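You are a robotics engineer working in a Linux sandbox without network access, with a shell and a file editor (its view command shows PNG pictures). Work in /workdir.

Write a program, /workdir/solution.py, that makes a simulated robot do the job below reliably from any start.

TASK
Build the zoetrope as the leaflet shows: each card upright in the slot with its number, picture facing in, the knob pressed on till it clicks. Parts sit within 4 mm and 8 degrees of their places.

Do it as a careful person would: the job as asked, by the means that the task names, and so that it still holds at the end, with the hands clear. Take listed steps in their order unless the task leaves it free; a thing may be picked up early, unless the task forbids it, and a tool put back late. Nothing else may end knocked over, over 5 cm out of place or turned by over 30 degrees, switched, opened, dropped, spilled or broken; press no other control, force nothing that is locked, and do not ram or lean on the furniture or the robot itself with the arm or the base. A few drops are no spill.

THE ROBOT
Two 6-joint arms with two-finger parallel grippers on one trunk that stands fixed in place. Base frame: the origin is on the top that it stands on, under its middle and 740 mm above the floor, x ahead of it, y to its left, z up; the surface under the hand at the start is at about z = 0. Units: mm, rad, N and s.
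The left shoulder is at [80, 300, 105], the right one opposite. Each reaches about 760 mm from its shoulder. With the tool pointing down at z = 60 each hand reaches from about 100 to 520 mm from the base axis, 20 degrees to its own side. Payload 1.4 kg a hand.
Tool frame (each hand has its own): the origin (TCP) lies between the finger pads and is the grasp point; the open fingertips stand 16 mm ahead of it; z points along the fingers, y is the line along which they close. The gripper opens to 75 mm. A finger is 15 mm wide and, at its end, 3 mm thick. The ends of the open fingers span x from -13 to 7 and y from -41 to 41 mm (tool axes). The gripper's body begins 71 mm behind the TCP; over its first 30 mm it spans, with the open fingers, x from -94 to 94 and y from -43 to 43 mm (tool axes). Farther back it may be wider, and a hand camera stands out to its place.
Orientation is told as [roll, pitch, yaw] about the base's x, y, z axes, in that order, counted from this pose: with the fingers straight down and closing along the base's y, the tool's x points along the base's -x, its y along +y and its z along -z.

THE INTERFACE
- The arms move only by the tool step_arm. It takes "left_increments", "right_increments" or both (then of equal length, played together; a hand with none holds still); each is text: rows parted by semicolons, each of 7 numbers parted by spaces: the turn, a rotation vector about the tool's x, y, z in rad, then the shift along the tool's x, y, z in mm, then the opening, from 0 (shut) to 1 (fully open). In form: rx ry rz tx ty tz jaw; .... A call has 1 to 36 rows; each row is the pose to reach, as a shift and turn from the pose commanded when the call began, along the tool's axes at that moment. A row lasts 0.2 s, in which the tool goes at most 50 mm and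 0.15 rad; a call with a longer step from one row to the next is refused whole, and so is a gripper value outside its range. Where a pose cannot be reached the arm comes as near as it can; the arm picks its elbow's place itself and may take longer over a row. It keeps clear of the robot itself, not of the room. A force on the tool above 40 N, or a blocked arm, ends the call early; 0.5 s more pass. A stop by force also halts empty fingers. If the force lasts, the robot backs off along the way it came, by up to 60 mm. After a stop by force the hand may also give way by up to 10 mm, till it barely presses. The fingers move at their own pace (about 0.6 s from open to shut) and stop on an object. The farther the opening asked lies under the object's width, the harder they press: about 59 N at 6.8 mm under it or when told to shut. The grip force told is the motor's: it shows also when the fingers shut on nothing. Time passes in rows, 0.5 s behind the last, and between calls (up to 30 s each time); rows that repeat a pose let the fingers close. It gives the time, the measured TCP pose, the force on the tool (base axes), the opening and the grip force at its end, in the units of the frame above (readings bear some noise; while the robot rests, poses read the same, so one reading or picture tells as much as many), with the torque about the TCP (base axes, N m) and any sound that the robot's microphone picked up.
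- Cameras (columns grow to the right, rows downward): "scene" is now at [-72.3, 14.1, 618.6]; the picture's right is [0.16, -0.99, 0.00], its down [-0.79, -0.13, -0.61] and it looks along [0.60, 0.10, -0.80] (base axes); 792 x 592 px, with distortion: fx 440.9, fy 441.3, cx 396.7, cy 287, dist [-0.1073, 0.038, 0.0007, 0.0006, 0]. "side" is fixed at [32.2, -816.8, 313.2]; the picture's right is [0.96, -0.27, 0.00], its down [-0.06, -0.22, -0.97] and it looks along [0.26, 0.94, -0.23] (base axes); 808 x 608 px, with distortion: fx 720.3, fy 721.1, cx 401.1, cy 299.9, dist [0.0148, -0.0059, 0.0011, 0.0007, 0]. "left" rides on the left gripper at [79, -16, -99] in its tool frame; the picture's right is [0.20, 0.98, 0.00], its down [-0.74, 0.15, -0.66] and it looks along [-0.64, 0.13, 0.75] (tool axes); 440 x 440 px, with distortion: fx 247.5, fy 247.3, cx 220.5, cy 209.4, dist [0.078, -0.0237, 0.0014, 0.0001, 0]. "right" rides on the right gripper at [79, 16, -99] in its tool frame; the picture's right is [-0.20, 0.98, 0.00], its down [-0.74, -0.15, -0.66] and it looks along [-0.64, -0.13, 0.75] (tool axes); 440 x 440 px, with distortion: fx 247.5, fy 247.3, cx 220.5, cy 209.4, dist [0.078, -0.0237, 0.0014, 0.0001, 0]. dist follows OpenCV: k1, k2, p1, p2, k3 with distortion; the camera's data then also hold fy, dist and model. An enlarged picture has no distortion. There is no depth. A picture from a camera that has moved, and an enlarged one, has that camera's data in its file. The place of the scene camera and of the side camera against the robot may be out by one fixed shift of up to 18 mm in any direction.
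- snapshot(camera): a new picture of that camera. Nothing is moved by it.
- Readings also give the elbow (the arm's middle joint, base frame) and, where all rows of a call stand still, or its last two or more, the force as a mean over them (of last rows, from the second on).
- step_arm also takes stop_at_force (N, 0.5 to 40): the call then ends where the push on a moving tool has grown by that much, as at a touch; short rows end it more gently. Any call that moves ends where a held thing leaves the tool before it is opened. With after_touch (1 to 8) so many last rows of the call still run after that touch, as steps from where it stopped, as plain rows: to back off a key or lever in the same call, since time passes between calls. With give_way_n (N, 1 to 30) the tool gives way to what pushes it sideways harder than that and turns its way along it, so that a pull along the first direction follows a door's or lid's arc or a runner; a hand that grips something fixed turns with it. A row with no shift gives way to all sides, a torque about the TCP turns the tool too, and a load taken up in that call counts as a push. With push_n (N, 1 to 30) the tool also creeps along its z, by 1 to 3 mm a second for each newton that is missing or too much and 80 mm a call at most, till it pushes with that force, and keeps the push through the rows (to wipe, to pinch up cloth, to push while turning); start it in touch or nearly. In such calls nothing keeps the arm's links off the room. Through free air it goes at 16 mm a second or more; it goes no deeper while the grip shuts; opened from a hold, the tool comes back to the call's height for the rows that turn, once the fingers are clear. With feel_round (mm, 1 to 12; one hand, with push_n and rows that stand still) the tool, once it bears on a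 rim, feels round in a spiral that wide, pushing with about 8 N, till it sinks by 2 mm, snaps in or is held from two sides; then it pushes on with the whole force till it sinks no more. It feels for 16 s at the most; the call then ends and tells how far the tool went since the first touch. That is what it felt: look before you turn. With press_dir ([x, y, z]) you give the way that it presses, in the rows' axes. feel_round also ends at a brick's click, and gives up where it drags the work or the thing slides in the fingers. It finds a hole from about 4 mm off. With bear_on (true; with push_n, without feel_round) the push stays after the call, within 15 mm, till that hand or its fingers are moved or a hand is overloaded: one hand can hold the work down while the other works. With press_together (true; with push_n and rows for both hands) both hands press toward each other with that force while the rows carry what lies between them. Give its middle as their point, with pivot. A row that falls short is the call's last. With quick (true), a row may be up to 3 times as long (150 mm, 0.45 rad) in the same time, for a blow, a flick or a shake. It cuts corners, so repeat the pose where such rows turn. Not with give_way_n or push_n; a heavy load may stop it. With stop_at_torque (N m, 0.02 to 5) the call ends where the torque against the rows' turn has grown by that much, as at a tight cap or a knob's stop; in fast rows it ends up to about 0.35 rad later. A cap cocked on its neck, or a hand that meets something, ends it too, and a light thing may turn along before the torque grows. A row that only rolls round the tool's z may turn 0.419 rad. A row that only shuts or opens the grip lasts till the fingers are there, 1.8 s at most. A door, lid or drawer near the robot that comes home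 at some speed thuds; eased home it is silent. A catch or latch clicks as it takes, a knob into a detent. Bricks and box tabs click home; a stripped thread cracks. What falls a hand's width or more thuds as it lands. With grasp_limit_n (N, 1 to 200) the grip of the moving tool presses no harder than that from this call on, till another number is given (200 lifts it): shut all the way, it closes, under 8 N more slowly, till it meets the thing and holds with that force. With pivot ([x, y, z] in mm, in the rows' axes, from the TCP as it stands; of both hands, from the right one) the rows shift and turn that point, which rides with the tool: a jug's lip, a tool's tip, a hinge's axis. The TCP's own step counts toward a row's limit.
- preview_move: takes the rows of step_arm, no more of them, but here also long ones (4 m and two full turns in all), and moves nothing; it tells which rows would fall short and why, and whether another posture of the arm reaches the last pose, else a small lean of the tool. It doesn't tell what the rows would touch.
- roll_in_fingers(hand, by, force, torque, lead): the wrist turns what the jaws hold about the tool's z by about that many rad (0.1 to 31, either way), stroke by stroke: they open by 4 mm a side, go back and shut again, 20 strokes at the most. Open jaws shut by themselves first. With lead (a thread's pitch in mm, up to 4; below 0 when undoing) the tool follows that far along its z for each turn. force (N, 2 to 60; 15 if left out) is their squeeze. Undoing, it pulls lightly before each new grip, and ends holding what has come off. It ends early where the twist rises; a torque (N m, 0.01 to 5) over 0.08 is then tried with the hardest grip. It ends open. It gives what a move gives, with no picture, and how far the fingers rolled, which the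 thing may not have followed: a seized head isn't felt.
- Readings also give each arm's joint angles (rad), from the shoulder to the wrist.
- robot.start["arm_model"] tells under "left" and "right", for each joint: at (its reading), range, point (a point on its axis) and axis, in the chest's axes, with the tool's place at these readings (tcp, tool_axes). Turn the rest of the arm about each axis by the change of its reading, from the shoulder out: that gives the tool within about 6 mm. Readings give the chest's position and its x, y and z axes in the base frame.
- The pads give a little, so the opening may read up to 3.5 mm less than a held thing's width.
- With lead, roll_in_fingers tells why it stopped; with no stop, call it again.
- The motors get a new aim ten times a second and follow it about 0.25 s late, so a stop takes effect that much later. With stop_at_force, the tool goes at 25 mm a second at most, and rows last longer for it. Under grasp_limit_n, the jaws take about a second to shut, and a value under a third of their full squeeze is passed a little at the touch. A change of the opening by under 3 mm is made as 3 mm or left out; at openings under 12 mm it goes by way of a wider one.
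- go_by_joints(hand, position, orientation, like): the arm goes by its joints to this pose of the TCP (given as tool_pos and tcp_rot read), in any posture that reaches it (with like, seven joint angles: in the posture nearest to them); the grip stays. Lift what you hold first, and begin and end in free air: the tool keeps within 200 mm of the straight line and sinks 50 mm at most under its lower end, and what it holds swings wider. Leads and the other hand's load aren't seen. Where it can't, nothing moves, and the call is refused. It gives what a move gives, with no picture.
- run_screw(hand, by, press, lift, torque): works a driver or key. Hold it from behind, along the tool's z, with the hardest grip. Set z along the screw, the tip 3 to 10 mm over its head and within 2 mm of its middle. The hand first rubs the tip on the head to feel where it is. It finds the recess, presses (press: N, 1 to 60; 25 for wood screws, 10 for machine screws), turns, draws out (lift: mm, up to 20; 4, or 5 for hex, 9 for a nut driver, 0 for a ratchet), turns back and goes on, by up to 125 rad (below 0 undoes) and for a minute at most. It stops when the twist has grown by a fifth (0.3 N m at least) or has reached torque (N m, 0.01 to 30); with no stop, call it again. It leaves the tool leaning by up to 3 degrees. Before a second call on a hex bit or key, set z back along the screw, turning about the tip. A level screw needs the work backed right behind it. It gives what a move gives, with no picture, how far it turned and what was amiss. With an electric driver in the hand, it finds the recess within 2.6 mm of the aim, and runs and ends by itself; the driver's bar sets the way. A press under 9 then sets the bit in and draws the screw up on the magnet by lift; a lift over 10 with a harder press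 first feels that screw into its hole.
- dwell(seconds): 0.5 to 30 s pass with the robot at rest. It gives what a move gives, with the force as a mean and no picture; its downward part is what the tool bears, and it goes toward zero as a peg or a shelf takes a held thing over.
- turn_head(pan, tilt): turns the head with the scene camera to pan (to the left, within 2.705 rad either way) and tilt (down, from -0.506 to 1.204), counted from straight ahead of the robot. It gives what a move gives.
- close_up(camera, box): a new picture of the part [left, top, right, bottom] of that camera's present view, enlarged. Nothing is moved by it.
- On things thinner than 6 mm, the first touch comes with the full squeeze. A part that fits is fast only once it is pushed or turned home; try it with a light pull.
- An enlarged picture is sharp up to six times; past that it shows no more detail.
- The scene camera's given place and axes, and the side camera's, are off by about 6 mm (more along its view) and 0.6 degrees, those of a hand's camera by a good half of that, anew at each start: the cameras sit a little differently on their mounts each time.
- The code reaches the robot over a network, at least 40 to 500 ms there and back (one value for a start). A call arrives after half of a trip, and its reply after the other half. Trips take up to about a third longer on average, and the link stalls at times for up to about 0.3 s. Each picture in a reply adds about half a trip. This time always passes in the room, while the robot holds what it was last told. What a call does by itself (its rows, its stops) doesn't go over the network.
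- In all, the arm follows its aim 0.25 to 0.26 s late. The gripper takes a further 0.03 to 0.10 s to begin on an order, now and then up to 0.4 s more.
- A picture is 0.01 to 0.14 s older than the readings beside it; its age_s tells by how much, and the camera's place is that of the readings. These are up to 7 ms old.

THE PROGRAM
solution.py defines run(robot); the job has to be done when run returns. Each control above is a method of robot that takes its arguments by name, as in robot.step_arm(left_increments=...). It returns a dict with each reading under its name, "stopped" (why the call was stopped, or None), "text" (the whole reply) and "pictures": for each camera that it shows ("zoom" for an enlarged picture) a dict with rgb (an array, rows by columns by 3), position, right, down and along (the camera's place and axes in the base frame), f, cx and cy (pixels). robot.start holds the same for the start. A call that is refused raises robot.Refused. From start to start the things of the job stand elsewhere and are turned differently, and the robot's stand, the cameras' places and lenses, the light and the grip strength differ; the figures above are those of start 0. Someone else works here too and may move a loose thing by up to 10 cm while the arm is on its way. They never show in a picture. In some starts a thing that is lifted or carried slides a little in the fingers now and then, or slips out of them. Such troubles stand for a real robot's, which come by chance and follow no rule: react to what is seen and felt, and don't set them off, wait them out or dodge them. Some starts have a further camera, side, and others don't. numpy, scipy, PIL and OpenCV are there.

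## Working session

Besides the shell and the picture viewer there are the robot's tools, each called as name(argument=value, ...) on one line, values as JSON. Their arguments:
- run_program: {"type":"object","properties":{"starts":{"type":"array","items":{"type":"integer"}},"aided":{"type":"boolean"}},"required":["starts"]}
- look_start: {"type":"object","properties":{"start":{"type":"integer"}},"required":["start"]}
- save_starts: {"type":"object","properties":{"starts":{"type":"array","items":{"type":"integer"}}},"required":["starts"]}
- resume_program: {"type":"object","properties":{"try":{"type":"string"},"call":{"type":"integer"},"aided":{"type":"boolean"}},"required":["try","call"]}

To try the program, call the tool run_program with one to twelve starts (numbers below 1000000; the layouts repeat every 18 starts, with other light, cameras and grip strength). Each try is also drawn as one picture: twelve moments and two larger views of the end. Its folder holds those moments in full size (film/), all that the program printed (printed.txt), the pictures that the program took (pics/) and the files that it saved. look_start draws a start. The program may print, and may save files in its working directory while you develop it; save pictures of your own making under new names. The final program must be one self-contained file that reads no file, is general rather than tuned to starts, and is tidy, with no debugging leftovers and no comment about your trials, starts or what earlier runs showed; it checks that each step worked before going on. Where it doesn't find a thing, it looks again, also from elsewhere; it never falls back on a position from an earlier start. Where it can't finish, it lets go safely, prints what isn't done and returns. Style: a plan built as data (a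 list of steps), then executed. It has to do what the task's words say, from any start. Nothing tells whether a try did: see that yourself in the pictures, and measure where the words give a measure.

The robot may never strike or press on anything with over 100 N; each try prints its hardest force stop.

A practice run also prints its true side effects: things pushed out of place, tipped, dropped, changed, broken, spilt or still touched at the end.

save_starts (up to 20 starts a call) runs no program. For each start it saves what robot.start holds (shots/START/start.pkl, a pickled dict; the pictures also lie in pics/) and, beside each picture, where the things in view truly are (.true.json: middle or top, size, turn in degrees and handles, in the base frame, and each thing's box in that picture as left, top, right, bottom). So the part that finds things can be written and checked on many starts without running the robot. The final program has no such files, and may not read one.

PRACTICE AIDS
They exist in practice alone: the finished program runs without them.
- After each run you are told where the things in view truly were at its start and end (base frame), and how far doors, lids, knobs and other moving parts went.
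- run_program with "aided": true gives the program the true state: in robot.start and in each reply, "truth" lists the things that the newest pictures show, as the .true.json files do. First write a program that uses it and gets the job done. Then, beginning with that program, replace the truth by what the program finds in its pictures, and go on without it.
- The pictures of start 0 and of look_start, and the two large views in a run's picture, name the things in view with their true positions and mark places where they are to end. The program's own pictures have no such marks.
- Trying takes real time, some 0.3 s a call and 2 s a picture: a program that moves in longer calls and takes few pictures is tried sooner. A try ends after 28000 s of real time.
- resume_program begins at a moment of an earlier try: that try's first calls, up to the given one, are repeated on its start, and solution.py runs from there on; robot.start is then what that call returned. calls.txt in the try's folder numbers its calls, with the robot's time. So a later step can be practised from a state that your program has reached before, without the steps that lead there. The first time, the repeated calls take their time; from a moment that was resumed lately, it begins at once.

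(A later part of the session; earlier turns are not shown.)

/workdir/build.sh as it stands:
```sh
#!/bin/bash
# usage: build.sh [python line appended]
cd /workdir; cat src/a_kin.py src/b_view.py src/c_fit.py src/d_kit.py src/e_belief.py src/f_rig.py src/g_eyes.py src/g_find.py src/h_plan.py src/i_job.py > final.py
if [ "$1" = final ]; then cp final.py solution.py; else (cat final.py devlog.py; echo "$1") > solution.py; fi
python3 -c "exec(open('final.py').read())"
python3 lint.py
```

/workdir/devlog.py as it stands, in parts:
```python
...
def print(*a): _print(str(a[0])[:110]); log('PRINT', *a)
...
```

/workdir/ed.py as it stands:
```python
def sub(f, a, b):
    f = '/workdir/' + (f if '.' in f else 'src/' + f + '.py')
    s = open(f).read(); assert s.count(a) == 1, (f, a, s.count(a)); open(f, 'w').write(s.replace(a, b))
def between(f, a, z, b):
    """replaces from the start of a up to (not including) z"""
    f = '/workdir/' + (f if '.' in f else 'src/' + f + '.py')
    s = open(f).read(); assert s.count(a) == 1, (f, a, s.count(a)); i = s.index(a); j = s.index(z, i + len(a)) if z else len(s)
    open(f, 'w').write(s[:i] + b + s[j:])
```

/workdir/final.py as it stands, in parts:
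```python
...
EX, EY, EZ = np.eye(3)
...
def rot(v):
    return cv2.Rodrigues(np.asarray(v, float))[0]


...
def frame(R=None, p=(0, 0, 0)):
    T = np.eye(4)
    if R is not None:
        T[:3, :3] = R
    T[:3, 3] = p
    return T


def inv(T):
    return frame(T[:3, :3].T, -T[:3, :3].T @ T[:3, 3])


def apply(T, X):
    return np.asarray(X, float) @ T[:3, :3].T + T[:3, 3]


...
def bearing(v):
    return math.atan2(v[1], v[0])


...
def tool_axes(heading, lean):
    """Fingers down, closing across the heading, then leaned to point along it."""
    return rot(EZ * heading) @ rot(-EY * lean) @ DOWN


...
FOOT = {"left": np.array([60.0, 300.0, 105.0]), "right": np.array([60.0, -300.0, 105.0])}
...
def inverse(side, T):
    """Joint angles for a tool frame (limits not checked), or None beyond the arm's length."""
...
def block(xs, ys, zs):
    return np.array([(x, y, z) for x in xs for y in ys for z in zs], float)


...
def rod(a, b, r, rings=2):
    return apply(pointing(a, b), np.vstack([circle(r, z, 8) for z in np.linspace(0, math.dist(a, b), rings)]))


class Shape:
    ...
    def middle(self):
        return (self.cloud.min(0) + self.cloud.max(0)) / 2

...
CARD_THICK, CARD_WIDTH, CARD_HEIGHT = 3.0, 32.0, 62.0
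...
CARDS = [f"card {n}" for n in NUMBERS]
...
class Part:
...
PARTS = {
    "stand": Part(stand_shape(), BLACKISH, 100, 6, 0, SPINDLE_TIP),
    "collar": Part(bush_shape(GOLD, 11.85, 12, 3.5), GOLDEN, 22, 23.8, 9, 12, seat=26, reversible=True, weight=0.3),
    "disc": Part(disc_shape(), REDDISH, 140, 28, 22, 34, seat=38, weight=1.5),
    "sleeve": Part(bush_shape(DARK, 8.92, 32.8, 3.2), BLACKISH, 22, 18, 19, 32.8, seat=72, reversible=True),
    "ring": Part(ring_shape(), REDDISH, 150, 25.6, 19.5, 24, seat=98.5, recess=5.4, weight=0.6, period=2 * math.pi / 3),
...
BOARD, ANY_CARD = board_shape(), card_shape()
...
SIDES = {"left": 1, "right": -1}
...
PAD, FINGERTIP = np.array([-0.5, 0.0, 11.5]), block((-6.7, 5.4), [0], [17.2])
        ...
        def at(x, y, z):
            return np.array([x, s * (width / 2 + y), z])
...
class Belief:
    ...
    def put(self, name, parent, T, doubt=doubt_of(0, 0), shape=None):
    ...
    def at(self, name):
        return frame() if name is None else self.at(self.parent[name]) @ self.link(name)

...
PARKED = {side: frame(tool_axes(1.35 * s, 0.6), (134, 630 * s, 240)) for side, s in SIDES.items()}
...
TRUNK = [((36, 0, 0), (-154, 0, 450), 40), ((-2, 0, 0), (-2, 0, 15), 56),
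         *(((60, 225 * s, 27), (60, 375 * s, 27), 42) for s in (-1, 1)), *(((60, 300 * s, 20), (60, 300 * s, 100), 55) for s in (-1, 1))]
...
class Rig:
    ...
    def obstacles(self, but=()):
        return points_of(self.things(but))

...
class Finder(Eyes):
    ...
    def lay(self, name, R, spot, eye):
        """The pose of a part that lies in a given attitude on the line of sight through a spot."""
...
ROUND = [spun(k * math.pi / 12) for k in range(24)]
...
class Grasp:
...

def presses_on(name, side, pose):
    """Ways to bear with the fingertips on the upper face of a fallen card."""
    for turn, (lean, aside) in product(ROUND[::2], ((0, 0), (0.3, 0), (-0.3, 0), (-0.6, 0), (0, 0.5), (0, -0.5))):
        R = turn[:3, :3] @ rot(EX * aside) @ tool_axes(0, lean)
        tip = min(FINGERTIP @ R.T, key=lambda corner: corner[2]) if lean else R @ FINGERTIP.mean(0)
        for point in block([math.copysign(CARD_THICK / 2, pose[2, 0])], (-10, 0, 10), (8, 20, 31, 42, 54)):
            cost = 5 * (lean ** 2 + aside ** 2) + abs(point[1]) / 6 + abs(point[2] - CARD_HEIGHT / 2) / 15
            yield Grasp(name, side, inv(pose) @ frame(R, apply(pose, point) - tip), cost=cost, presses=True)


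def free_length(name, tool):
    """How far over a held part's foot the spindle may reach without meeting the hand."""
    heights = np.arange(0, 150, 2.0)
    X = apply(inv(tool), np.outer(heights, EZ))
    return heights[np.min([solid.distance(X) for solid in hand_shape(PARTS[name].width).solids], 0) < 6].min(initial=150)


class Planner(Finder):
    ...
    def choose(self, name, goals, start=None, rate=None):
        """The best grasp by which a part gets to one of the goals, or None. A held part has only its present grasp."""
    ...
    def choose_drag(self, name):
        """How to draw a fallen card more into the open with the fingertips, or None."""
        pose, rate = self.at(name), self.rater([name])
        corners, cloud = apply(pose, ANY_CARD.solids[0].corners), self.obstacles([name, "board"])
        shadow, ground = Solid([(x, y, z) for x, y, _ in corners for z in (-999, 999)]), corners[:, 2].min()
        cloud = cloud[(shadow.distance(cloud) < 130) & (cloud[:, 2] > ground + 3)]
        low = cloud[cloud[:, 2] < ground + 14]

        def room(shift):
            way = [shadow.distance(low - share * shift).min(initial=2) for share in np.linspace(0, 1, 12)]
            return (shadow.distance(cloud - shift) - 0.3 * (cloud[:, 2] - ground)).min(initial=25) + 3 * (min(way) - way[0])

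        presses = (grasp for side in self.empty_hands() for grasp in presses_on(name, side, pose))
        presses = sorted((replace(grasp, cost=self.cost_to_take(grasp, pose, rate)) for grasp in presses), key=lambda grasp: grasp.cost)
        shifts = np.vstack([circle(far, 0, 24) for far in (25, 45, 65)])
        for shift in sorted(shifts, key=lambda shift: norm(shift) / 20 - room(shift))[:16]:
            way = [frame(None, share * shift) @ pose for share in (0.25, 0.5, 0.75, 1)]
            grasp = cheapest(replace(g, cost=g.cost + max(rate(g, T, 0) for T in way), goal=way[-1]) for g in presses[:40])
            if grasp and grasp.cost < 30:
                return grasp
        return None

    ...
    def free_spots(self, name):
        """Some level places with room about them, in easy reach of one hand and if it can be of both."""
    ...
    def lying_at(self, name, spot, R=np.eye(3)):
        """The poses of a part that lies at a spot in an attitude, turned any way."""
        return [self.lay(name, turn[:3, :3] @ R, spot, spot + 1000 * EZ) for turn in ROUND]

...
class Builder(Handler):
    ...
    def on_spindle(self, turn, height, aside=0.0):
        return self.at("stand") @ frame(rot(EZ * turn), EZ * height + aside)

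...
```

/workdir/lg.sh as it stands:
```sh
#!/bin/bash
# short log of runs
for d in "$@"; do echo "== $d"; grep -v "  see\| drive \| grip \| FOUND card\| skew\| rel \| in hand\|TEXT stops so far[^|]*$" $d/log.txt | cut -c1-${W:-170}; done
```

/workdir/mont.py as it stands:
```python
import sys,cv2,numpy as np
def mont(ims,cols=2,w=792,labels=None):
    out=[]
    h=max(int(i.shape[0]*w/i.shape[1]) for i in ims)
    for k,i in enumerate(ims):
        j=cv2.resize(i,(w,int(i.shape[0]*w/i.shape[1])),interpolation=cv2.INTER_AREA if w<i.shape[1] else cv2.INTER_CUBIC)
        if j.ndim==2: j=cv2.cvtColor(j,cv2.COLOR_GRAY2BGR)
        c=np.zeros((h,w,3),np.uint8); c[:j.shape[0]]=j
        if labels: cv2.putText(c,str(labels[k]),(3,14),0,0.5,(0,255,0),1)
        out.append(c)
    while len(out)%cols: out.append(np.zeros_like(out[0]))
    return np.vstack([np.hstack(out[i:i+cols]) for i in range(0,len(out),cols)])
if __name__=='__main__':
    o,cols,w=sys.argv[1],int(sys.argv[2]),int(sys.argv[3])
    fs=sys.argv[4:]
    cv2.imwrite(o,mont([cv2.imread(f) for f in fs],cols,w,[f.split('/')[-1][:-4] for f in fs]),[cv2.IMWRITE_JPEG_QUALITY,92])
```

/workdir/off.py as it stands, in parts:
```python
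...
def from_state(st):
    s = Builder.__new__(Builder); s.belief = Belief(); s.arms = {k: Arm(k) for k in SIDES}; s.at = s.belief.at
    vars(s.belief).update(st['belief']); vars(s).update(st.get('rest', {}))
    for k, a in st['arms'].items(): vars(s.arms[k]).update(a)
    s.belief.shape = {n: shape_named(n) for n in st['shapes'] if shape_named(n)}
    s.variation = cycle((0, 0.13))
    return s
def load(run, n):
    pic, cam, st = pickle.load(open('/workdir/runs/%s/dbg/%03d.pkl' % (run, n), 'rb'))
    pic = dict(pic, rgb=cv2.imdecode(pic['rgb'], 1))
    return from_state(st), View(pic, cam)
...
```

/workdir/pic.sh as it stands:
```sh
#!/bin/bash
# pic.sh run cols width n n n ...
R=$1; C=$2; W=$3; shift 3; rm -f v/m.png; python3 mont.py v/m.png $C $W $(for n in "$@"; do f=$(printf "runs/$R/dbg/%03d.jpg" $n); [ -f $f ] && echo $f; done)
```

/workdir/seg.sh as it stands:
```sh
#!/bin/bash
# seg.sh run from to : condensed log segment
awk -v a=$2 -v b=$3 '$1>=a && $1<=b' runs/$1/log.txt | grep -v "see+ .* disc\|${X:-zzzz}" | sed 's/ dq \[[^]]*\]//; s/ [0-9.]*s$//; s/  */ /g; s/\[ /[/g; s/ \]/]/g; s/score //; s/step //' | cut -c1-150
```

run_program(starts=[10,13,14,12], aided=true)

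```text
start 10: the program ran to its end; ended at 77 s after 77 calls; force stops 0; side effects: none; picture: runs/024_start10/film.png
truly, at the start (base frame, mm): bearing collar middle [139.0, 412.0, 6.0], turned 115.0 degrees; slotted disc middle [216.0, 593.0, 27.0], turned -53.0 degrees; spacer sleeve middle [493.0, 554.0, 26.0], turned -36.0 degrees; picture card middle [260.0, 95.0, 41.0], turned -90.0 degrees; picture card middle [260.0, 23.0, 41.0], turned -90.0 degrees; picture card middle [260.0, -49.0, 41.0], turned -90.0 degrees; picture card middle [260.0, -121.0, 41.0], turned -90.0 degrees; picture card middle [355.0, 95.0, 41.0], turned -90.0 degrees; picture card middle [355.0, 23.0, 41.0], turned -90.0 degrees; picture card middle [355.0, -49.0, 41.0], turned -90.0 degrees; picture card middle [355.0, -121.0, 41.0], turned -90.0 degrees; picture card middle [450.0, 95.0, 41.0], turned -90.0 degrees; picture card middle [450.0, 23.0, 41.0], turned -90.0 degrees; picture card middle [450.0, -49.0, 41.0], turned -90.0 degrees; picture card middle [450.0, -121.0, 41.0], turned -90.0 degrees; top ring middle [435.0, 420.0, 22.0], turned -90.0 degrees
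truly, at the end (base frame, mm): bearing collar middle [139.0, 412.0, 6.0], turned 115.0 degrees; slotted disc middle [216.0, 593.0, 27.0], turned -53.0 degrees; spacer sleeve middle [493.0, 554.0, 26.0], turned -36.0 degrees; picture card middle [260.0, 95.0, 41.0], turned -90.0 degrees; picture card middle [260.0, 23.0, 41.0], turned -90.0 degrees; picture card middle [260.0, -49.0, 41.0], turned -90.0 degrees; picture card middle [260.0, -121.0, 41.0], turned -90.0 degrees; picture card middle [355.0, 95.0, 41.0], turned -90.0 degrees; picture card middle [355.0, 23.0, 41.0], turned -90.0 degrees; picture card middle [355.0, -49.0, 41.0], turned -90.0 degrees; picture card middle [355.0, -121.0, 41.0], turned -90.0 degrees; picture card middle [450.0, 95.0, 41.0], turned -90.0 degrees; picture card middle [450.0, 23.0, 41.0], turned -90.0 degrees; picture card middle [450.0, -49.0, 41.0], turned -90.0 degrees; picture card middle [450.0, -121.0, 41.0], turned -90.0 degrees; top ring middle [435.0, 420.0, 22.0], turned -90.0 degrees
look at the stand with each hand: there is no room for a hand to look from
look at the stand with each hand: there is no room for a hand to look from
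look at the stand with each hand: there is no room for a hand to look from
look at the stand with each hand: there is no room for a hand to look from
look at the stand with each hand: there is no room for a hand to look from
look at the stand with each hand: there is no room for a hand to look from
look at the stand with each hand: there is no room for a hand to look from
look at the stand with each hand: there is no room for a hand to look from
Not done: look at the stand with each hand; put the collar on the spindle; put the disc on the spindle; put th

start 13: the program ran to its end; ended at 352 s after 247 calls; force stops 0; side effects: none; picture: runs/024_start13/film.png
truly, at the start (base frame, mm): bearing collar middle [35.0, 153.0, 6.0], turned -59.0 degrees; slotted disc middle [231.0, 365.0, 27.0], turned 63.0 degrees; spacer sleeve middle [403.0, 302.0, 26.0], turned 20.0 degrees; picture card middle [210.0, -155.0, 41.0], turned -90.0 degrees; picture card middle [210.0, -227.0, 41.0], turned -90.0 degrees; picture card middle [210.0, -299.0, 41.0], turned -90.0 degrees; picture card middle [210.0, -371.0, 41.0], turned -90.0 degrees; picture card middle [305.0, -155.0, 41.0], turned -90.0 degrees; picture card middle [305.0, -227.0, 41.0], turned -90.0 degrees; picture card middle [305.0, -299.0, 41.0], turned -90.0 degrees; picture card middle [305.0, -371.0, 41.0], turned -90.0 degrees; picture card middle [400.0, -155.0, 41.0], turned -90.0 degrees; picture card middle [400.0, -227.0, 41.0], turned -90.0 degrees; picture card middle [400.0, -299.0, 41.0], turned -90.0 degrees; picture card middle [400.0, -371.0, 41.0], turned -90.0 degrees; top ring middle [385.0, 170.0, 22.0], turned -90.0 degrees
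truly, at the end (base frame, mm): bearing collar middle [310.0, -20.0, 42.0], turned 164.0 degrees; slotted disc middle [310.0, -20.0, 65.0], turned -45.0 degrees; spacer sleeve middle [310.0, -20.0, 98.0], turned -25.0 degrees; picture card middle [210.0, -155.0, 41.0], turned -90.0 degrees; picture card middle [210.0, -227.0, 41.0], turned -90.0 degrees; picture card middle [210.0, -299.0, 41.0], turned -90.0 degrees; picture card middle [210.0, -371.0, 41.0], turned -90.0 degrees; picture card middle [305.0, -155.0, 41.0], turned -90.0 degrees; picture card middle [305.0, -227.0, 41.0], turned -90.0 degrees; picture card middle [305.0, -299.0, 41.0], turned -90.0 degrees; picture card middle [305.0, -371.0, 41.0], turned -90.0 degrees; picture card middle [400.0, -155.0, 41.0], turned -90.0 degrees; picture card middle [400.0, -227.0, 41.0], turned -90.0 degrees; picture card middle [400.0, -299.0, 41.0], turned -90.0 degrees; picture card middle [400.0, -371.0, 41.0], turned -90.0 degrees; top ring middle [310.0, -20.0, 120.0], turned -165.0 degrees
put the disc on the spindle: the left arm stopped: stopped in row 5 (left hand): the held thing left the tool;
put the sleeve on the spindle: the sleeve is not where it was

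start 14: the program ran to its end; ended at 481 s after 276 calls; force stops 0; side effects: none; picture: runs/024_start14/film.png
truly, at the start (base frame, mm): bearing collar middle [239.0, 237.0, 16.0], turned -25.0 degrees; slotted disc middle [278.0, 433.0, 27.0], turned 117.0 degrees; spacer sleeve middle [546.0, 359.0, 9.0], turned -86.0 degrees; picture card middle [260.0, -105.0, 41.0], turned -90.0 degrees; picture card middle [260.0, -177.0, 41.0], turned -90.0 degrees; picture card middle [260.0, -249.0, 41.0], turned -90.0 degrees; picture card middle [260.0, -321.0, 41.0], turned -90.0 degrees; picture card middle [355.0, -105.0, 41.0], turned -90.0 degrees; picture card middle [355.0, -177.0, 41.0], turned -90.0 degrees; picture card middle [355.0, -249.0, 41.0], turned -90.0 degrees; picture card middle [355.0, -321.0, 41.0], turned -90.0 degrees; picture card middle [450.0, -105.0, 41.0], turned -90.0 degrees; picture card middle [450.0, -177.0, 41.0], turned -90.0 degrees; picture card middle [450.0, -249.0, 41.0], turned -90.0 degrees; picture card middle [450.0, -321.0, 41.0], turned -90.0 degrees; top ring middle [385.0, 210.0, 22.0], turned 78.0 degrees
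truly, at the end (base frame, mm): bearing collar middle [360.0, 30.0, 42.0], turned -55.0 degrees; slotted disc middle [360.0, 30.0, 65.0], turned 16.0 degrees; spacer sleeve middle [360.0, 30.0, 98.0], turned 167.0 degrees; picture card middle [260.0, -105.0, 41.0], turned -90.0 degrees; picture card middle [260.0, -177.0, 41.0], turned -90.0 degrees; picture card middle [260.0, -249.0, 41.0], turned -90.0 degrees; picture card middle [260.0, -321.0, 41.0], turned -90.0 degrees; picture card middle [355.0, -105.0, 41.0], turned -90.0 degrees; picture card middle [355.0, -177.0, 41.0], turned -90.0 degrees; picture card middle [355.0, -249.0, 41.0], turned -90.0 degrees; picture card middle [355.0, -321.0, 41.0], turned -90.0 degrees; picture card middle [450.0, -105.0, 41.0], turned -90.0 degrees; picture card middle [450.0, -177.0, 41.0], turned -90.0 degrees; picture card middle [450.0, -249.0, 41.0], turned -90.0 degrees; picture card middle [450.0, -321.0, 41.0], turned -90.0 degrees; top ring middle [360.0, 30.0, 120.0], turned 16.0 degrees
put the collar on the spindle: the right arm stopped: stopped in row 7 (right hand): the held thing left the t
put the sleeve on the spindle: the sleeve is not down on its seat

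start 12: the program ran to its end; ended at 103 s after 58 calls; force stops 0; side effects: none; picture: runs/024_start12/film.png
truly, at the start (base frame, mm): bearing collar middle [192.0, 217.0, 12.0], turned 28.0 degrees; slotted disc middle [290.0, 335.0, 27.0], turned -90.0 degrees; spacer sleeve middle [401.0, 354.0, 26.0], turned 116.0 degrees; picture card middle [260.0, -105.0, 41.0], turned -90.0 degrees; picture card middle [260.0, -177.0, 41.0], turned -90.0 degrees; picture card middle [260.0, -249.0, 41.0], turned -90.0 degrees; picture card middle [260.0, -321.0, 41.0], turned -90.0 degrees; picture card middle [355.0, -105.0, 41.0], turned -90.0 degrees; picture card middle [355.0, -177.0, 41.0], turned -90.0 degrees; picture card middle [355.0, -249.0, 41.0], turned -90.0 degrees; picture card middle [355.0, -321.0, 41.0], turned -90.0 degrees; picture card middle [450.0, -105.0, 41.0], turned -90.0 degrees; picture card middle [450.0, -177.0, 41.0], turned -90.0 degrees; picture card middle [450.0, -249.0, 41.0], turned -90.0 degrees; picture card middle [450.0, -321.0, 41.0], turned -90.0 degrees; top ring middle [435.0, 220.0, 22.0], turned -90.0 degrees
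truly, at the end (base frame, mm): bearing collar middle [106.0, 279.0, 6.0], turned 127.0 degrees; slotted disc middle [290.0, 335.0, 27.0], turned -90.0 degrees; spacer sleeve middle [401.0, 354.0, 26.0], turned 116.0 degrees; picture card middle [260.0, -105.0, 41.0], turned -90.0 degrees; picture card middle [260.0, -177.0, 41.0], turned -90.0 degrees; picture card middle [260.0, -249.0, 41.0], turned -90.0 degrees; picture card middle [260.0, -321.0, 41.0], turned -90.0 degrees; picture card middle [355.0, -105.0, 41.0], turned -90.0 degrees; picture card middle [355.0, -177.0, 41.0], turned -90.0 degrees; picture card middle [355.0, -249.0, 41.0], turned -90.0 degrees; picture card middle [355.0, -321.0, 41.0], turned -90.0 degrees; picture card middle [450.0, -105.0, 41.0], turned -90.0 degrees; picture card middle [450.0, -177.0, 41.0], turned -90.0 degrees; picture card middle [450.0, -249.0, 41.0], turned -90.0 degrees; picture card middle [450.0, -321.0, 41.0], turned -90.0 degrees; top ring middle [435.0, 220.0, 22.0], turned -90.0 degrees
put the collar on the spindle: the collar is not where it was
put the collar on the spindle: the collar lies where no hand can take it
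put the collar on the spindle: the collar lies where no hand can take it
put the collar on the spindle: the collar lies where no hand can take it
put the collar on the spindle: the collar lies where no hand can take it
put the collar on the spindle: the collar lies where no hand can take it
put the collar on the spindle: the collar lies where no hand can take it
put the collar on the spindle: the collar lies where no hand can take it
Not done: put the collar on the spindle; put the disc on the spindle; put the sleeve on the spindle; stand car
```

```bash
cd /workdir; W=190 ./lg.sh runs/024_start{12,13,14} | grep -v "SAVED\| FOUND"; ./seg.sh 024_start12 36 46 | cut -c1-120; ./pic.sh 024_start12 4 400 $(seq 38 50)
```

```text
== runs/024_start12
  0 CWD /workdir/runs/024_start12
 39 PICK collar left  cost 8.2 lean 30 at [201.3 216.2   8.1] q [-0.5 -0.3  2.5  0.9  0.1  0.5] to [367.2  29.9  35.6] [-0.4  0.4  1.8  0.9 -0.5  1.7]
 42 PRINT put the collar on the spindle: the collar is not where it was
 44 REFOUND collar [116.  277.7   5.7] tilt 0 yaw -0 bearing collar [10.  -1.3 -0.3] 0 127.0
 44 PRINT put the collar on the spindle: the collar lies where no hand can take it
 46 REFOUND collar [115.9 277.8   5.7] tilt 0 yaw -0 bearing collar [ 9.9 -1.2 -0.3] 0 127.0
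 46 PRINT put the collar on the spindle: the collar lies where no hand can take it
 48 REFOUND collar [115.8 278.    5.8] tilt 0 yaw -0 bearing collar [ 9.8 -1.  -0.2] 0 127.0
 48 PRINT put the collar on the spindle: the collar lies where no hand can take it
 50 REFOUND collar [115.7 278.2   5.8] tilt 0 yaw -0 bearing collar [ 9.7 -0.8 -0.2] 0 127.0
 50 PRINT put the collar on the spindle: the collar lies where no hand can take it
 52 REFOUND collar [115.6 278.3   5.8] tilt 0 yaw -0 bearing collar [ 9.6 -0.7 -0.2] 0 127.0
 52 PRINT put the collar on the spindle: the collar lies where no hand can take it
 54 REFOUND collar [115.6 278.4   5.8] tilt 0 yaw -0 bearing collar [ 9.6 -0.6 -0.2] 0 127.0
 54 PRINT put the collar on the spindle: the collar lies where no hand can take it
 56 REFOUND collar [115.5 278.5   5.8] tilt 0 yaw -0 bearing collar [ 9.5 -0.5 -0.2] 0 127.0
 56 PRINT put the collar on the spindle: the collar lies where no hand can take it
 56 PRINT Not done: put the collar on the spindle; put the disc on the spindle; put the sleeve on the spindle; stand card 1 in its slot; stand card 2 in its slot; stand card 3 in its slot; s
 58 END
== runs/024_start13
  0 CWD /workdir/runs/024_start13
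 44 PICK collar left  cost 11.5 lean 30 at [ 36.8 153.8  -0.2] q [-2.2  0.2  2.3  1.1  0.3 -0.6] to [312.9 -18.6  35.7] [-0.6  0.4  1.7  0.9 -0.5  1.7]
 80 PICK disc left  cost 5.5 lean 30 at [237.8 367.6   9.6] q [ 0.2 -0.6  2.6  0.7  0.3  0.6] to [316.1 -17.8  47.6] [-0.9  0.2  1.8  0.6  0.   0.1]
 91 STOPPED stopped in row 5 (left hand): the held thing left the tool; the commanded pose is now the measured one
 91 TEXT stopped in row 5 (left hand): the held thing left the tool; the commanded pose is now the measured one ['stopped', 'text', 'stopped in row 5 (left hand)', 'pictures']
 91 PRINT put the disc on the spindle: the left arm stopped: stopped in row 5 (left hand): the held thing left the tool; the commanded pose is now the measured one
 97 REFOUND disc [247.  368.8  26.6] tilt 0 yaw 59 slotted disc [ 6.   3.8 -0.4] 0 60.0
 97 PICK disc left  cost 5.4 lean 30 at [247.  368.8   9.6] q [ 0.2 -0.5  2.6  0.8  0.4  0.8] to [315.5 -17.2  47.7] [-0.9  0.2  1.8  0.6  0.   0.1]
130 PICK sleeve left  cost 4.6 lean 30 at [407.7 303.4   9.8] q [-0.   0.1  2.2  0.4  0.1  0.3] to [313.7 -18.4  82. ] [-0.9  0.2  1.7  0.7  0.   0.1]
132 PRINT put the sleeve on the spindle: the sleeve is not where it was
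134 REFOUND sleeve [454.4 263.   26.4] tilt 0 yaw 0 spacer sleeve [5.4 2.  0.4] 0 20.0
134 PICK sleeve left  cost 4.4 lean 30 at [454.1 263.   10. ] q [-0.1  0.2  2.   0.4  0.   0.1] to [313.4 -18.4  82.1] [-0.9  0.2  1.7  0.7  0.   0.1]
163 PICK ring left  cost 4.8 lean 30 at [388.6 171.   10. ] q [-0.4  0.1  2.1  0.5  0.2  0.4] to [313.3 -18.7 108.6] [-0.8  0.2  1.6  0.9 -0.3 -0.4]
189 PICK washer right  cost 5.5 lean 20 at [204.9  91.8  11.9] q [ 1.2  0.4  1.7  0.6 -0.  -0.2] to [313.2 -18.9 132.4] [ 0.9  0.2  1.5  1.1 -0.  -0. ]
219 PICK knob right  cost 4.8 lean 30 at [ 91.4 111.9   0.2] q [1.5 0.3 1.9 0.4 0.2 0.3] to [311.6 -20.2 140.3] [ 0.9  0.1  1.6  0.9 -0.  -0. ]
241 TEXT heard: snap ['stopped', 'text', 'heard', 'pictures']
247 END
== runs/024_start14
  0 CWD /workdir/runs/024_start14
 40 PICK collar right  cost 6.7 lean 45 at [248.3 243.2   9.5] q [1.2 0.7 1.5 0.2 0.1 0.1] to [369.9  36.6  35.4] [ 0.8  0.2  2.   0.1 -0.  -0. ]
 48 STOPPED stopped in row 7 (right hand): the held thing left the tool; the commanded pose is now the measured one
 48 TEXT heard: thud | stopped in row 7 (right hand): the held thing left the tool; the commanded pose is now the measured one ['stopped', 'text', 'heard', 'stopped in row 7 (right hand)', '
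 48 PRINT put the collar on the spindle: the right arm stopped: stopped in row 7 (right hand): the held thing left the tool; the commanded pose is now the measured one
 58 REFOUND collar [248.2 243.2  15.3] tilt 0 yaw -0 bearing collar [ 7.2  3.2 -0.7] 0 -25.0
 58 PICK collar right  cost 7.0 lean 40 at [248.2 243.2   9.3] q [1.2 0.7 1.3 0.4 0.1 0.1] to [369.1  34.8  35.3] [ 0.8  0.3  1.9  0.2 -0.  -0. ]
 82 PICK disc left  cost 4.8 lean 35 at [285.8 432.1   9.5] q [ 0.5 -0.3  2.4  0.5  0.1  0.4] to [365.8  30.8  47.2] [-0.7  0.2  1.9  0.5 -0.1 -0.1]
120 PICK sleeve left  cost 12.6 lean 120 at [571.7 356.8   7.9] q [ 0.1  0.7  1.4  0.6 -0.1 -0.1] to [165.5 -13.2   8.1] [-1.2  0.1  2.2  0.4 -0.2 -0.3]
141 PICK sleeve right  cost 8.6 lean 75 at [169.  -12.2   8.3] q [ 1.3  0.6  1.6  1.2 -0.1  0.4] to [366.2  29.4  81.1] [ 0.9  0.   2.5 -0.7 -0.   0. ]
167 PRINT put the sleeve on the spindle: the sleeve is not down on its seat
168 PICK sleeve left  cost 4.8 lean 40 at [365.   29.5  78.4] q [-0.7  0.1  2.   0.5  0.1  0.1] to [365.6  28.4  81.5] [-0.8  0.1  1.9  0.5  0.1  0.1]
197 PICK ring left  cost 4.7 lean 30 at [391.4 207.9   9.8] q [-0.3  0.1  2.1  0.5  0.3  0.5] to [365.4  28.5 108.2] [-0.7  0.2  1.6  0.9 -0.1 -0.1]
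228 PICK washer left  cost 5.7 lean 25 at [257.9 139.5  12.1] q [-0.7 -0.2  2.4  0.5  0.   0.1] to [365.4  28.2 132.2] [-0.7  0.3  1.4  1.  -0.1 -0.1]
250 PICK knob right  cost 5.0 lean 35 at [164.9 141.   -0. ] q [ 1.4  0.4  1.8  0.3  0.  -0. ] to [365.4  28.2 140.1] [ 0.8  0.3  1.4  0.8 -0.  -0. ]
270 TEXT heard: snap ['stopped', 'text', 'heard', 'pictures']
276 END
 36 drive left by [79.1 -493.3 -50.9] short [1.9 -1.4 1.1] F [0.6, -0.4, -1.2] w 75.0
 37 see left stand 0.84/0.89 n 405 sur 1.6 [4.8 14.4 -10.8] [2.7 1.4 0.9]
 37 see left board 0.84/0.83 n 260 sur 1.5 [-0.8 0.5 0.4] [-0. -0.3 0.1]
 38 drive right by [80.4 533.4 -44.2] short [0.5 -0.8 -0.9] F [0.5, -0.7, 0.6] w 75.0
 39 see right stand 0.77/0.83 n 403 sur 1.3 [-9.7 -1. -7.] [0.7 2.8 -0.6]
 39 see right board 0.87/0.87 n 251 sur 2.6 [-1.4 -0.6 0.6] [0.1 -0.2 -0.2]
 39 SAVED 4 real 63 sim 31 cpu 7
 39 PICK collar left cost 8.2 lean 30 at [201.3 216.2 8.1] q [-0.5 -0.3 2.5 0.9 0.1 0.5] to [367.2 29.9 35.6] [-0.4 0.4 
 40 drive right by [-69.7 -61.3 8.9] short [0.7 -0.2 0.] F [1.7, 1.7, 2.1] w 75.0
 41 drive left by [-16.7 84.4 -125.2] short [0.6 1.3 1.2] F [3.6, -1.1, 1.5] w 39.0
 42 see left collar 0.09/0.05 n 189 sur 3.1 [-6.4 0.9 -3.4] [0.5 0.9 -0.6]
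 42 see+ left collar 0.11/0.08 n 189 sur 1.2 [-4.2 7. -5.2] [-1. 0.1 0.9]
 42 see left board nothing
 42 PRINT put the collar on the spindle: the collar is not where it was
 43 see left stand 0.78/0.53 n 109 sur 1.3 [-0.7 -1.2 -2.9] [0.8 0. -0.1]
 43 see left board 0.83/0.79 n 122 sur 3.3 [-1.1 0.4 0.1] [0. -0.4 -0.1]
 44 see+ left trial 0.86/0.86 n 136 sur 0.1 [-0.4 -1.2 0.4] [0.3 0.1 -0.]
 44 see left collar 0.86/0.86 n 136 sur 0.1 [-0. -0.2 0.3] [0.3 0.1 -0.1]
 44 REFOUND collar [116. 277.7 5.7] tilt 0 yaw -0 bearing collar [10. -1.3 -0.3] 0 127.0
 44 PRINT put the collar on the spindle: the collar lies where no hand can take it
 45 see left stand 0.79/0.54 n 108 sur 0.9 [0.5 -0.2 -0.] [0.1 0.1 0.]
 45 see left board 0.83/0.79 n 121 sur 1.9 [-0.3 0.1 -0.1] [-0.1 -0.2 -0.]
 46 see+ left trial 0.86/0.86 n 136 sur 0.1 [-0.4 -1. 0.3] [0.3 0.2 -0.]
 46 see left collar 0.86/0.86 n 136 sur 0.1 [-0. -0.1 0.3] [0.3 0.1 -0.1]
 46 REFOUND collar [115.9 277.8 5.7] tilt 0 yaw -0 bearing collar [9.9 -1.2 -0.3] 0 127.0
 46 PRINT put the collar on the spindle: the collar lies where no hand can take it
```

View /workdir/v/m.png

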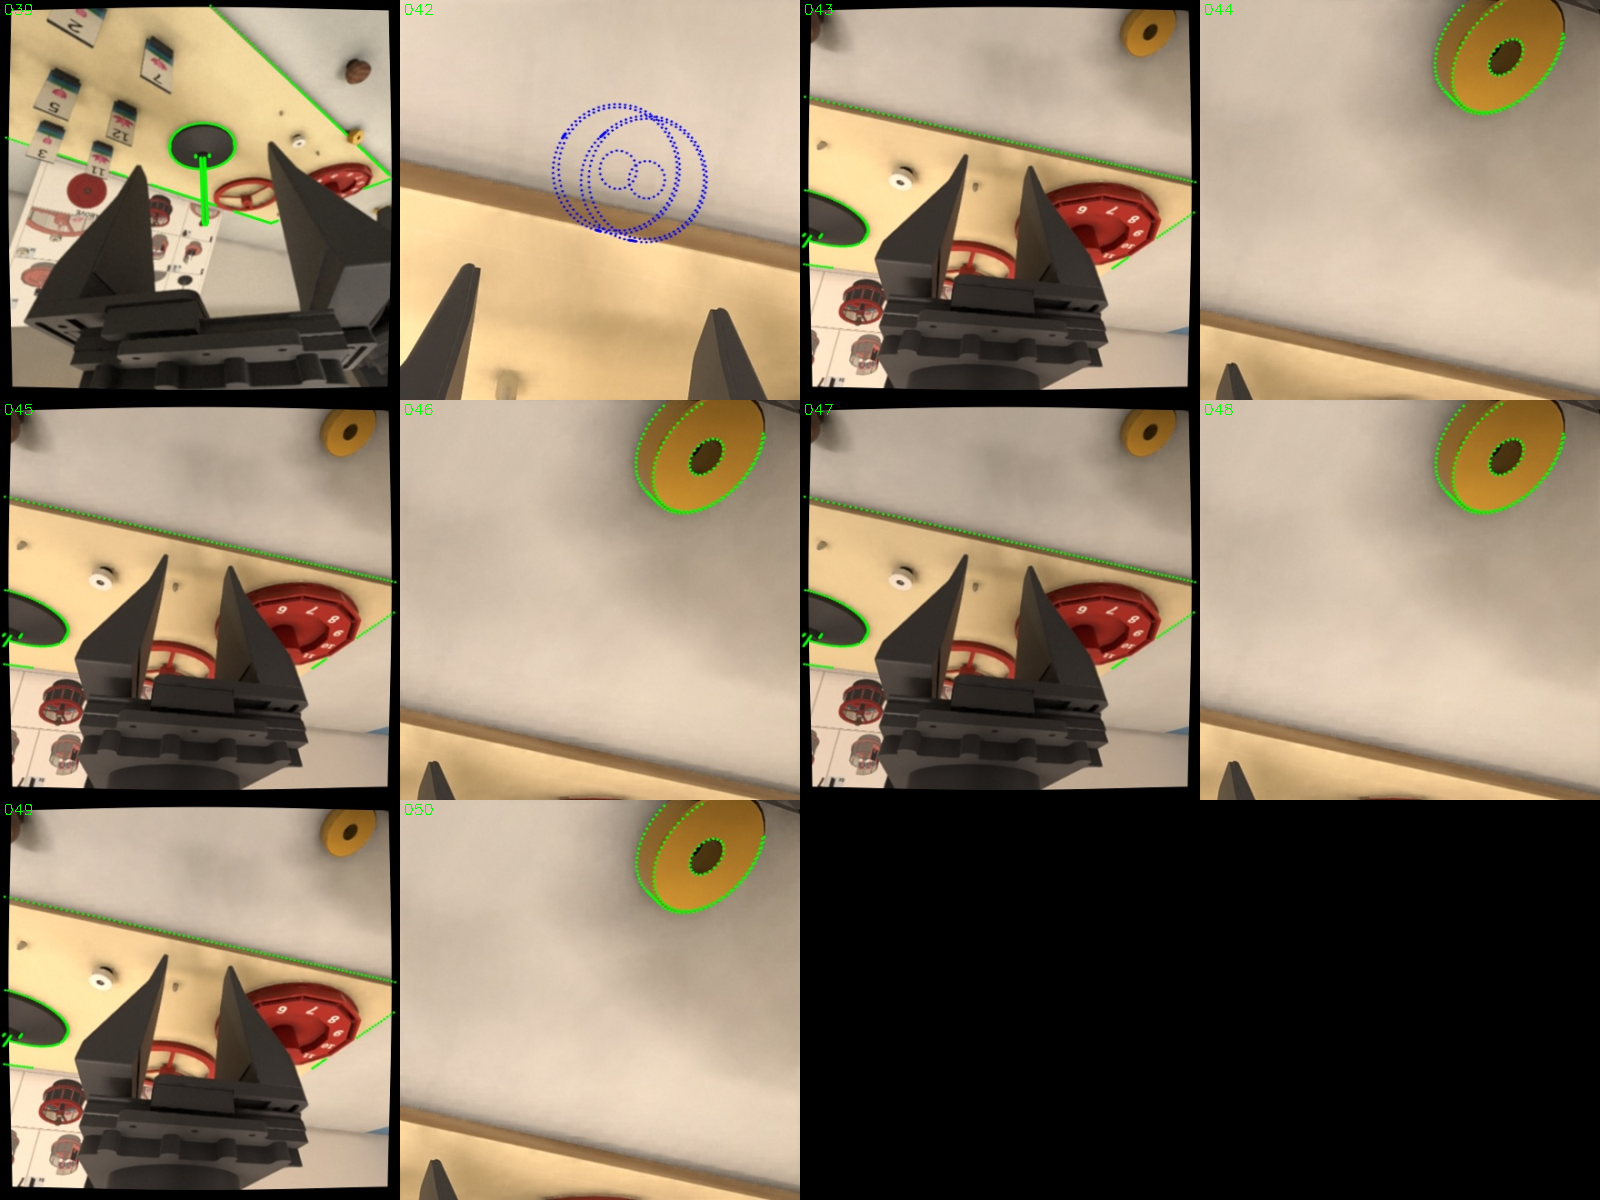

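```bash
cd /workdir && cat > e1.py <<'E'
from ed import *
between('h_plan', 'def presses_on(', 'def free_length', '''def presses_on(name, side, pose):
    """Ways to bear with the fingertips on the upper face of a part."""
    shape = PARTS[name].shape
    top = shape.cloud[shape.cloud @ pose[2, :3] > (shape.cloud @ pose[2, :3]).max() - 0.7]
    points = (0.85 * top + 0.15 * top.mean(0))[::1 + len(top) // 16]
    if name in CARDS:
        points = block([math.copysign(CARD_THICK / 2, pose[2, 0])], (-10, 0, 10), (8, 20, 31, 42, 54))
    for turn, (lean, aside) in product(ROUND[::2], ((0, 0), (0.3, 0), (0.6, 0), (-0.3, 0), (-0.6, 0), (0, 0.5), (0, -0.5))):
        R = turn[:3, :3] @ rot(EX * aside) @ tool_axes(0, lean)
        tip = min(FINGERTIP @ R.T, key=lambda corner: corner[2]) if lean else R @ FINGERTIP.mean(0)
        for point in points:
            cost = 5 * (lean ** 2 + aside ** 2) + abs(point[1]) / 6 + abs(point[2] - shape.middle[2]) / 15
            yield Grasp(name, side, inv(pose) @ frame(R, apply(pose, point) - tip), cost=cost, presses=True)


''')
sub('h_plan', '''"""How to draw a fallen card more into''', '''"""How to draw a part more into''')
sub('h_plan', '''        corners, cloud = apply(pose, ANY_CARD.solids[0].corners), self.obstacles([name, "board"])
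''', '''        corners = apply(pose, np.vstack([solid.corners for solid in PARTS[name].shape.solids]))
        cloud = np.vstack([self.obstacles([name, "board"]), *(rod(a, b, r - 10, 9) for a, b, r in TRUNK)])
''')
E
python3 e1.py; ./build.sh ""; cat > t73.py <<'E'
from off import *
s=from_state(pickle.load(open('runs/024_start12/state_4.pkl','rb')))
for side in SIDES: s.belief.joints[side]=inverse(side,PARKED[side])
for n in ('knob','disc'): s.belief.shape.pop(n)
if len(sys.argv)>2:
  for side in SIDES:
    s.belief.offsets[side]*=0; s.belief.place[side+' foot']=frame(None,FOOT[side]); s.belief.place[side+' wrist']=frame(); s.belief.place[side]=frame()
name=sys.argv[1]
goals=[s.on_spindle(bearing(t[:3,0]),PARTS[name].seat) for t in ROUND]
for y in (200,240,279,300,340,380):
    row=[]
    for x in (108,116,124,132,145):
        T=s.lay(name,np.eye(3),np.array([x,y,10.]),np.array([x,y,1000.]))
        s.belief.put(name,'board',inv(s.at('board'))@T,shape=PARTS[name].shape)
        g=s.choose(name,goals); tag='G'
        if not g: g=s.choose(name,s.lying_at(name,s.free_spots(name)[0])); tag='D'
        if not g: g=s.choose_drag(name); tag='p'
        row.append('%s%s%5.1f'%(tag,g.side[0],g.cost) if g else '   -   ')
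    print(y,row)
E
time python3 t73.py collar; python3 t73.py collar nominal
```

```text
2483 lines; longest 152
200 ['Gl 29.4', 'Gl 11.2', 'Gr  9.9', 'Gr  9.0', 'Gr  8.5']
240 ['pl 12.6', 'pl  9.9', 'Gl 15.4', 'Gl 12.6', 'Gl  9.6']
279 ['   -   ', 'pl 24.5', 'pl 12.4', 'pl 10.1', 'Gl 15.5']
300 ['   -   ', '   -   ', 'pl 13.7', 'pl 10.7', 'Gl 75.2']
340 ['pl 18.9', 'pl 12.1', 'pl 10.3', 'pl  9.6', 'Gl 10.6']
380 ['pl 17.0', 'pl 10.1', 'pl  7.6', 'Gl 14.7', 'Gl  9.9']
200 ['Gl 12.4', 'Gl 10.5', 'Gl  9.8', 'Gr  9.4', 'Gr  9.3']
240 ['pl 12.1', 'Gl 25.2', 'Gl 11.4', 'Gl 10.4', 'Gl  9.1']
279 ['   -   ', 'pl 16.3', 'pl 11.8', 'pl  9.9', 'Gl 11.0']
300 ['   -   ', '   -   ', 'pl 12.9', 'pl  9.6', 'Gl 12.8']
340 ['pl 15.9', 'pl 11.7', 'pl  9.9', 'pl  8.8', 'Gl 10.3']
380 ['pl 10.2', 'pl  8.2', 'Gl272.2', 'Gl 12.3', 'Gl  9.6']
real	0m28.226s
user	0m28.376s
sys	0m0.032s
```

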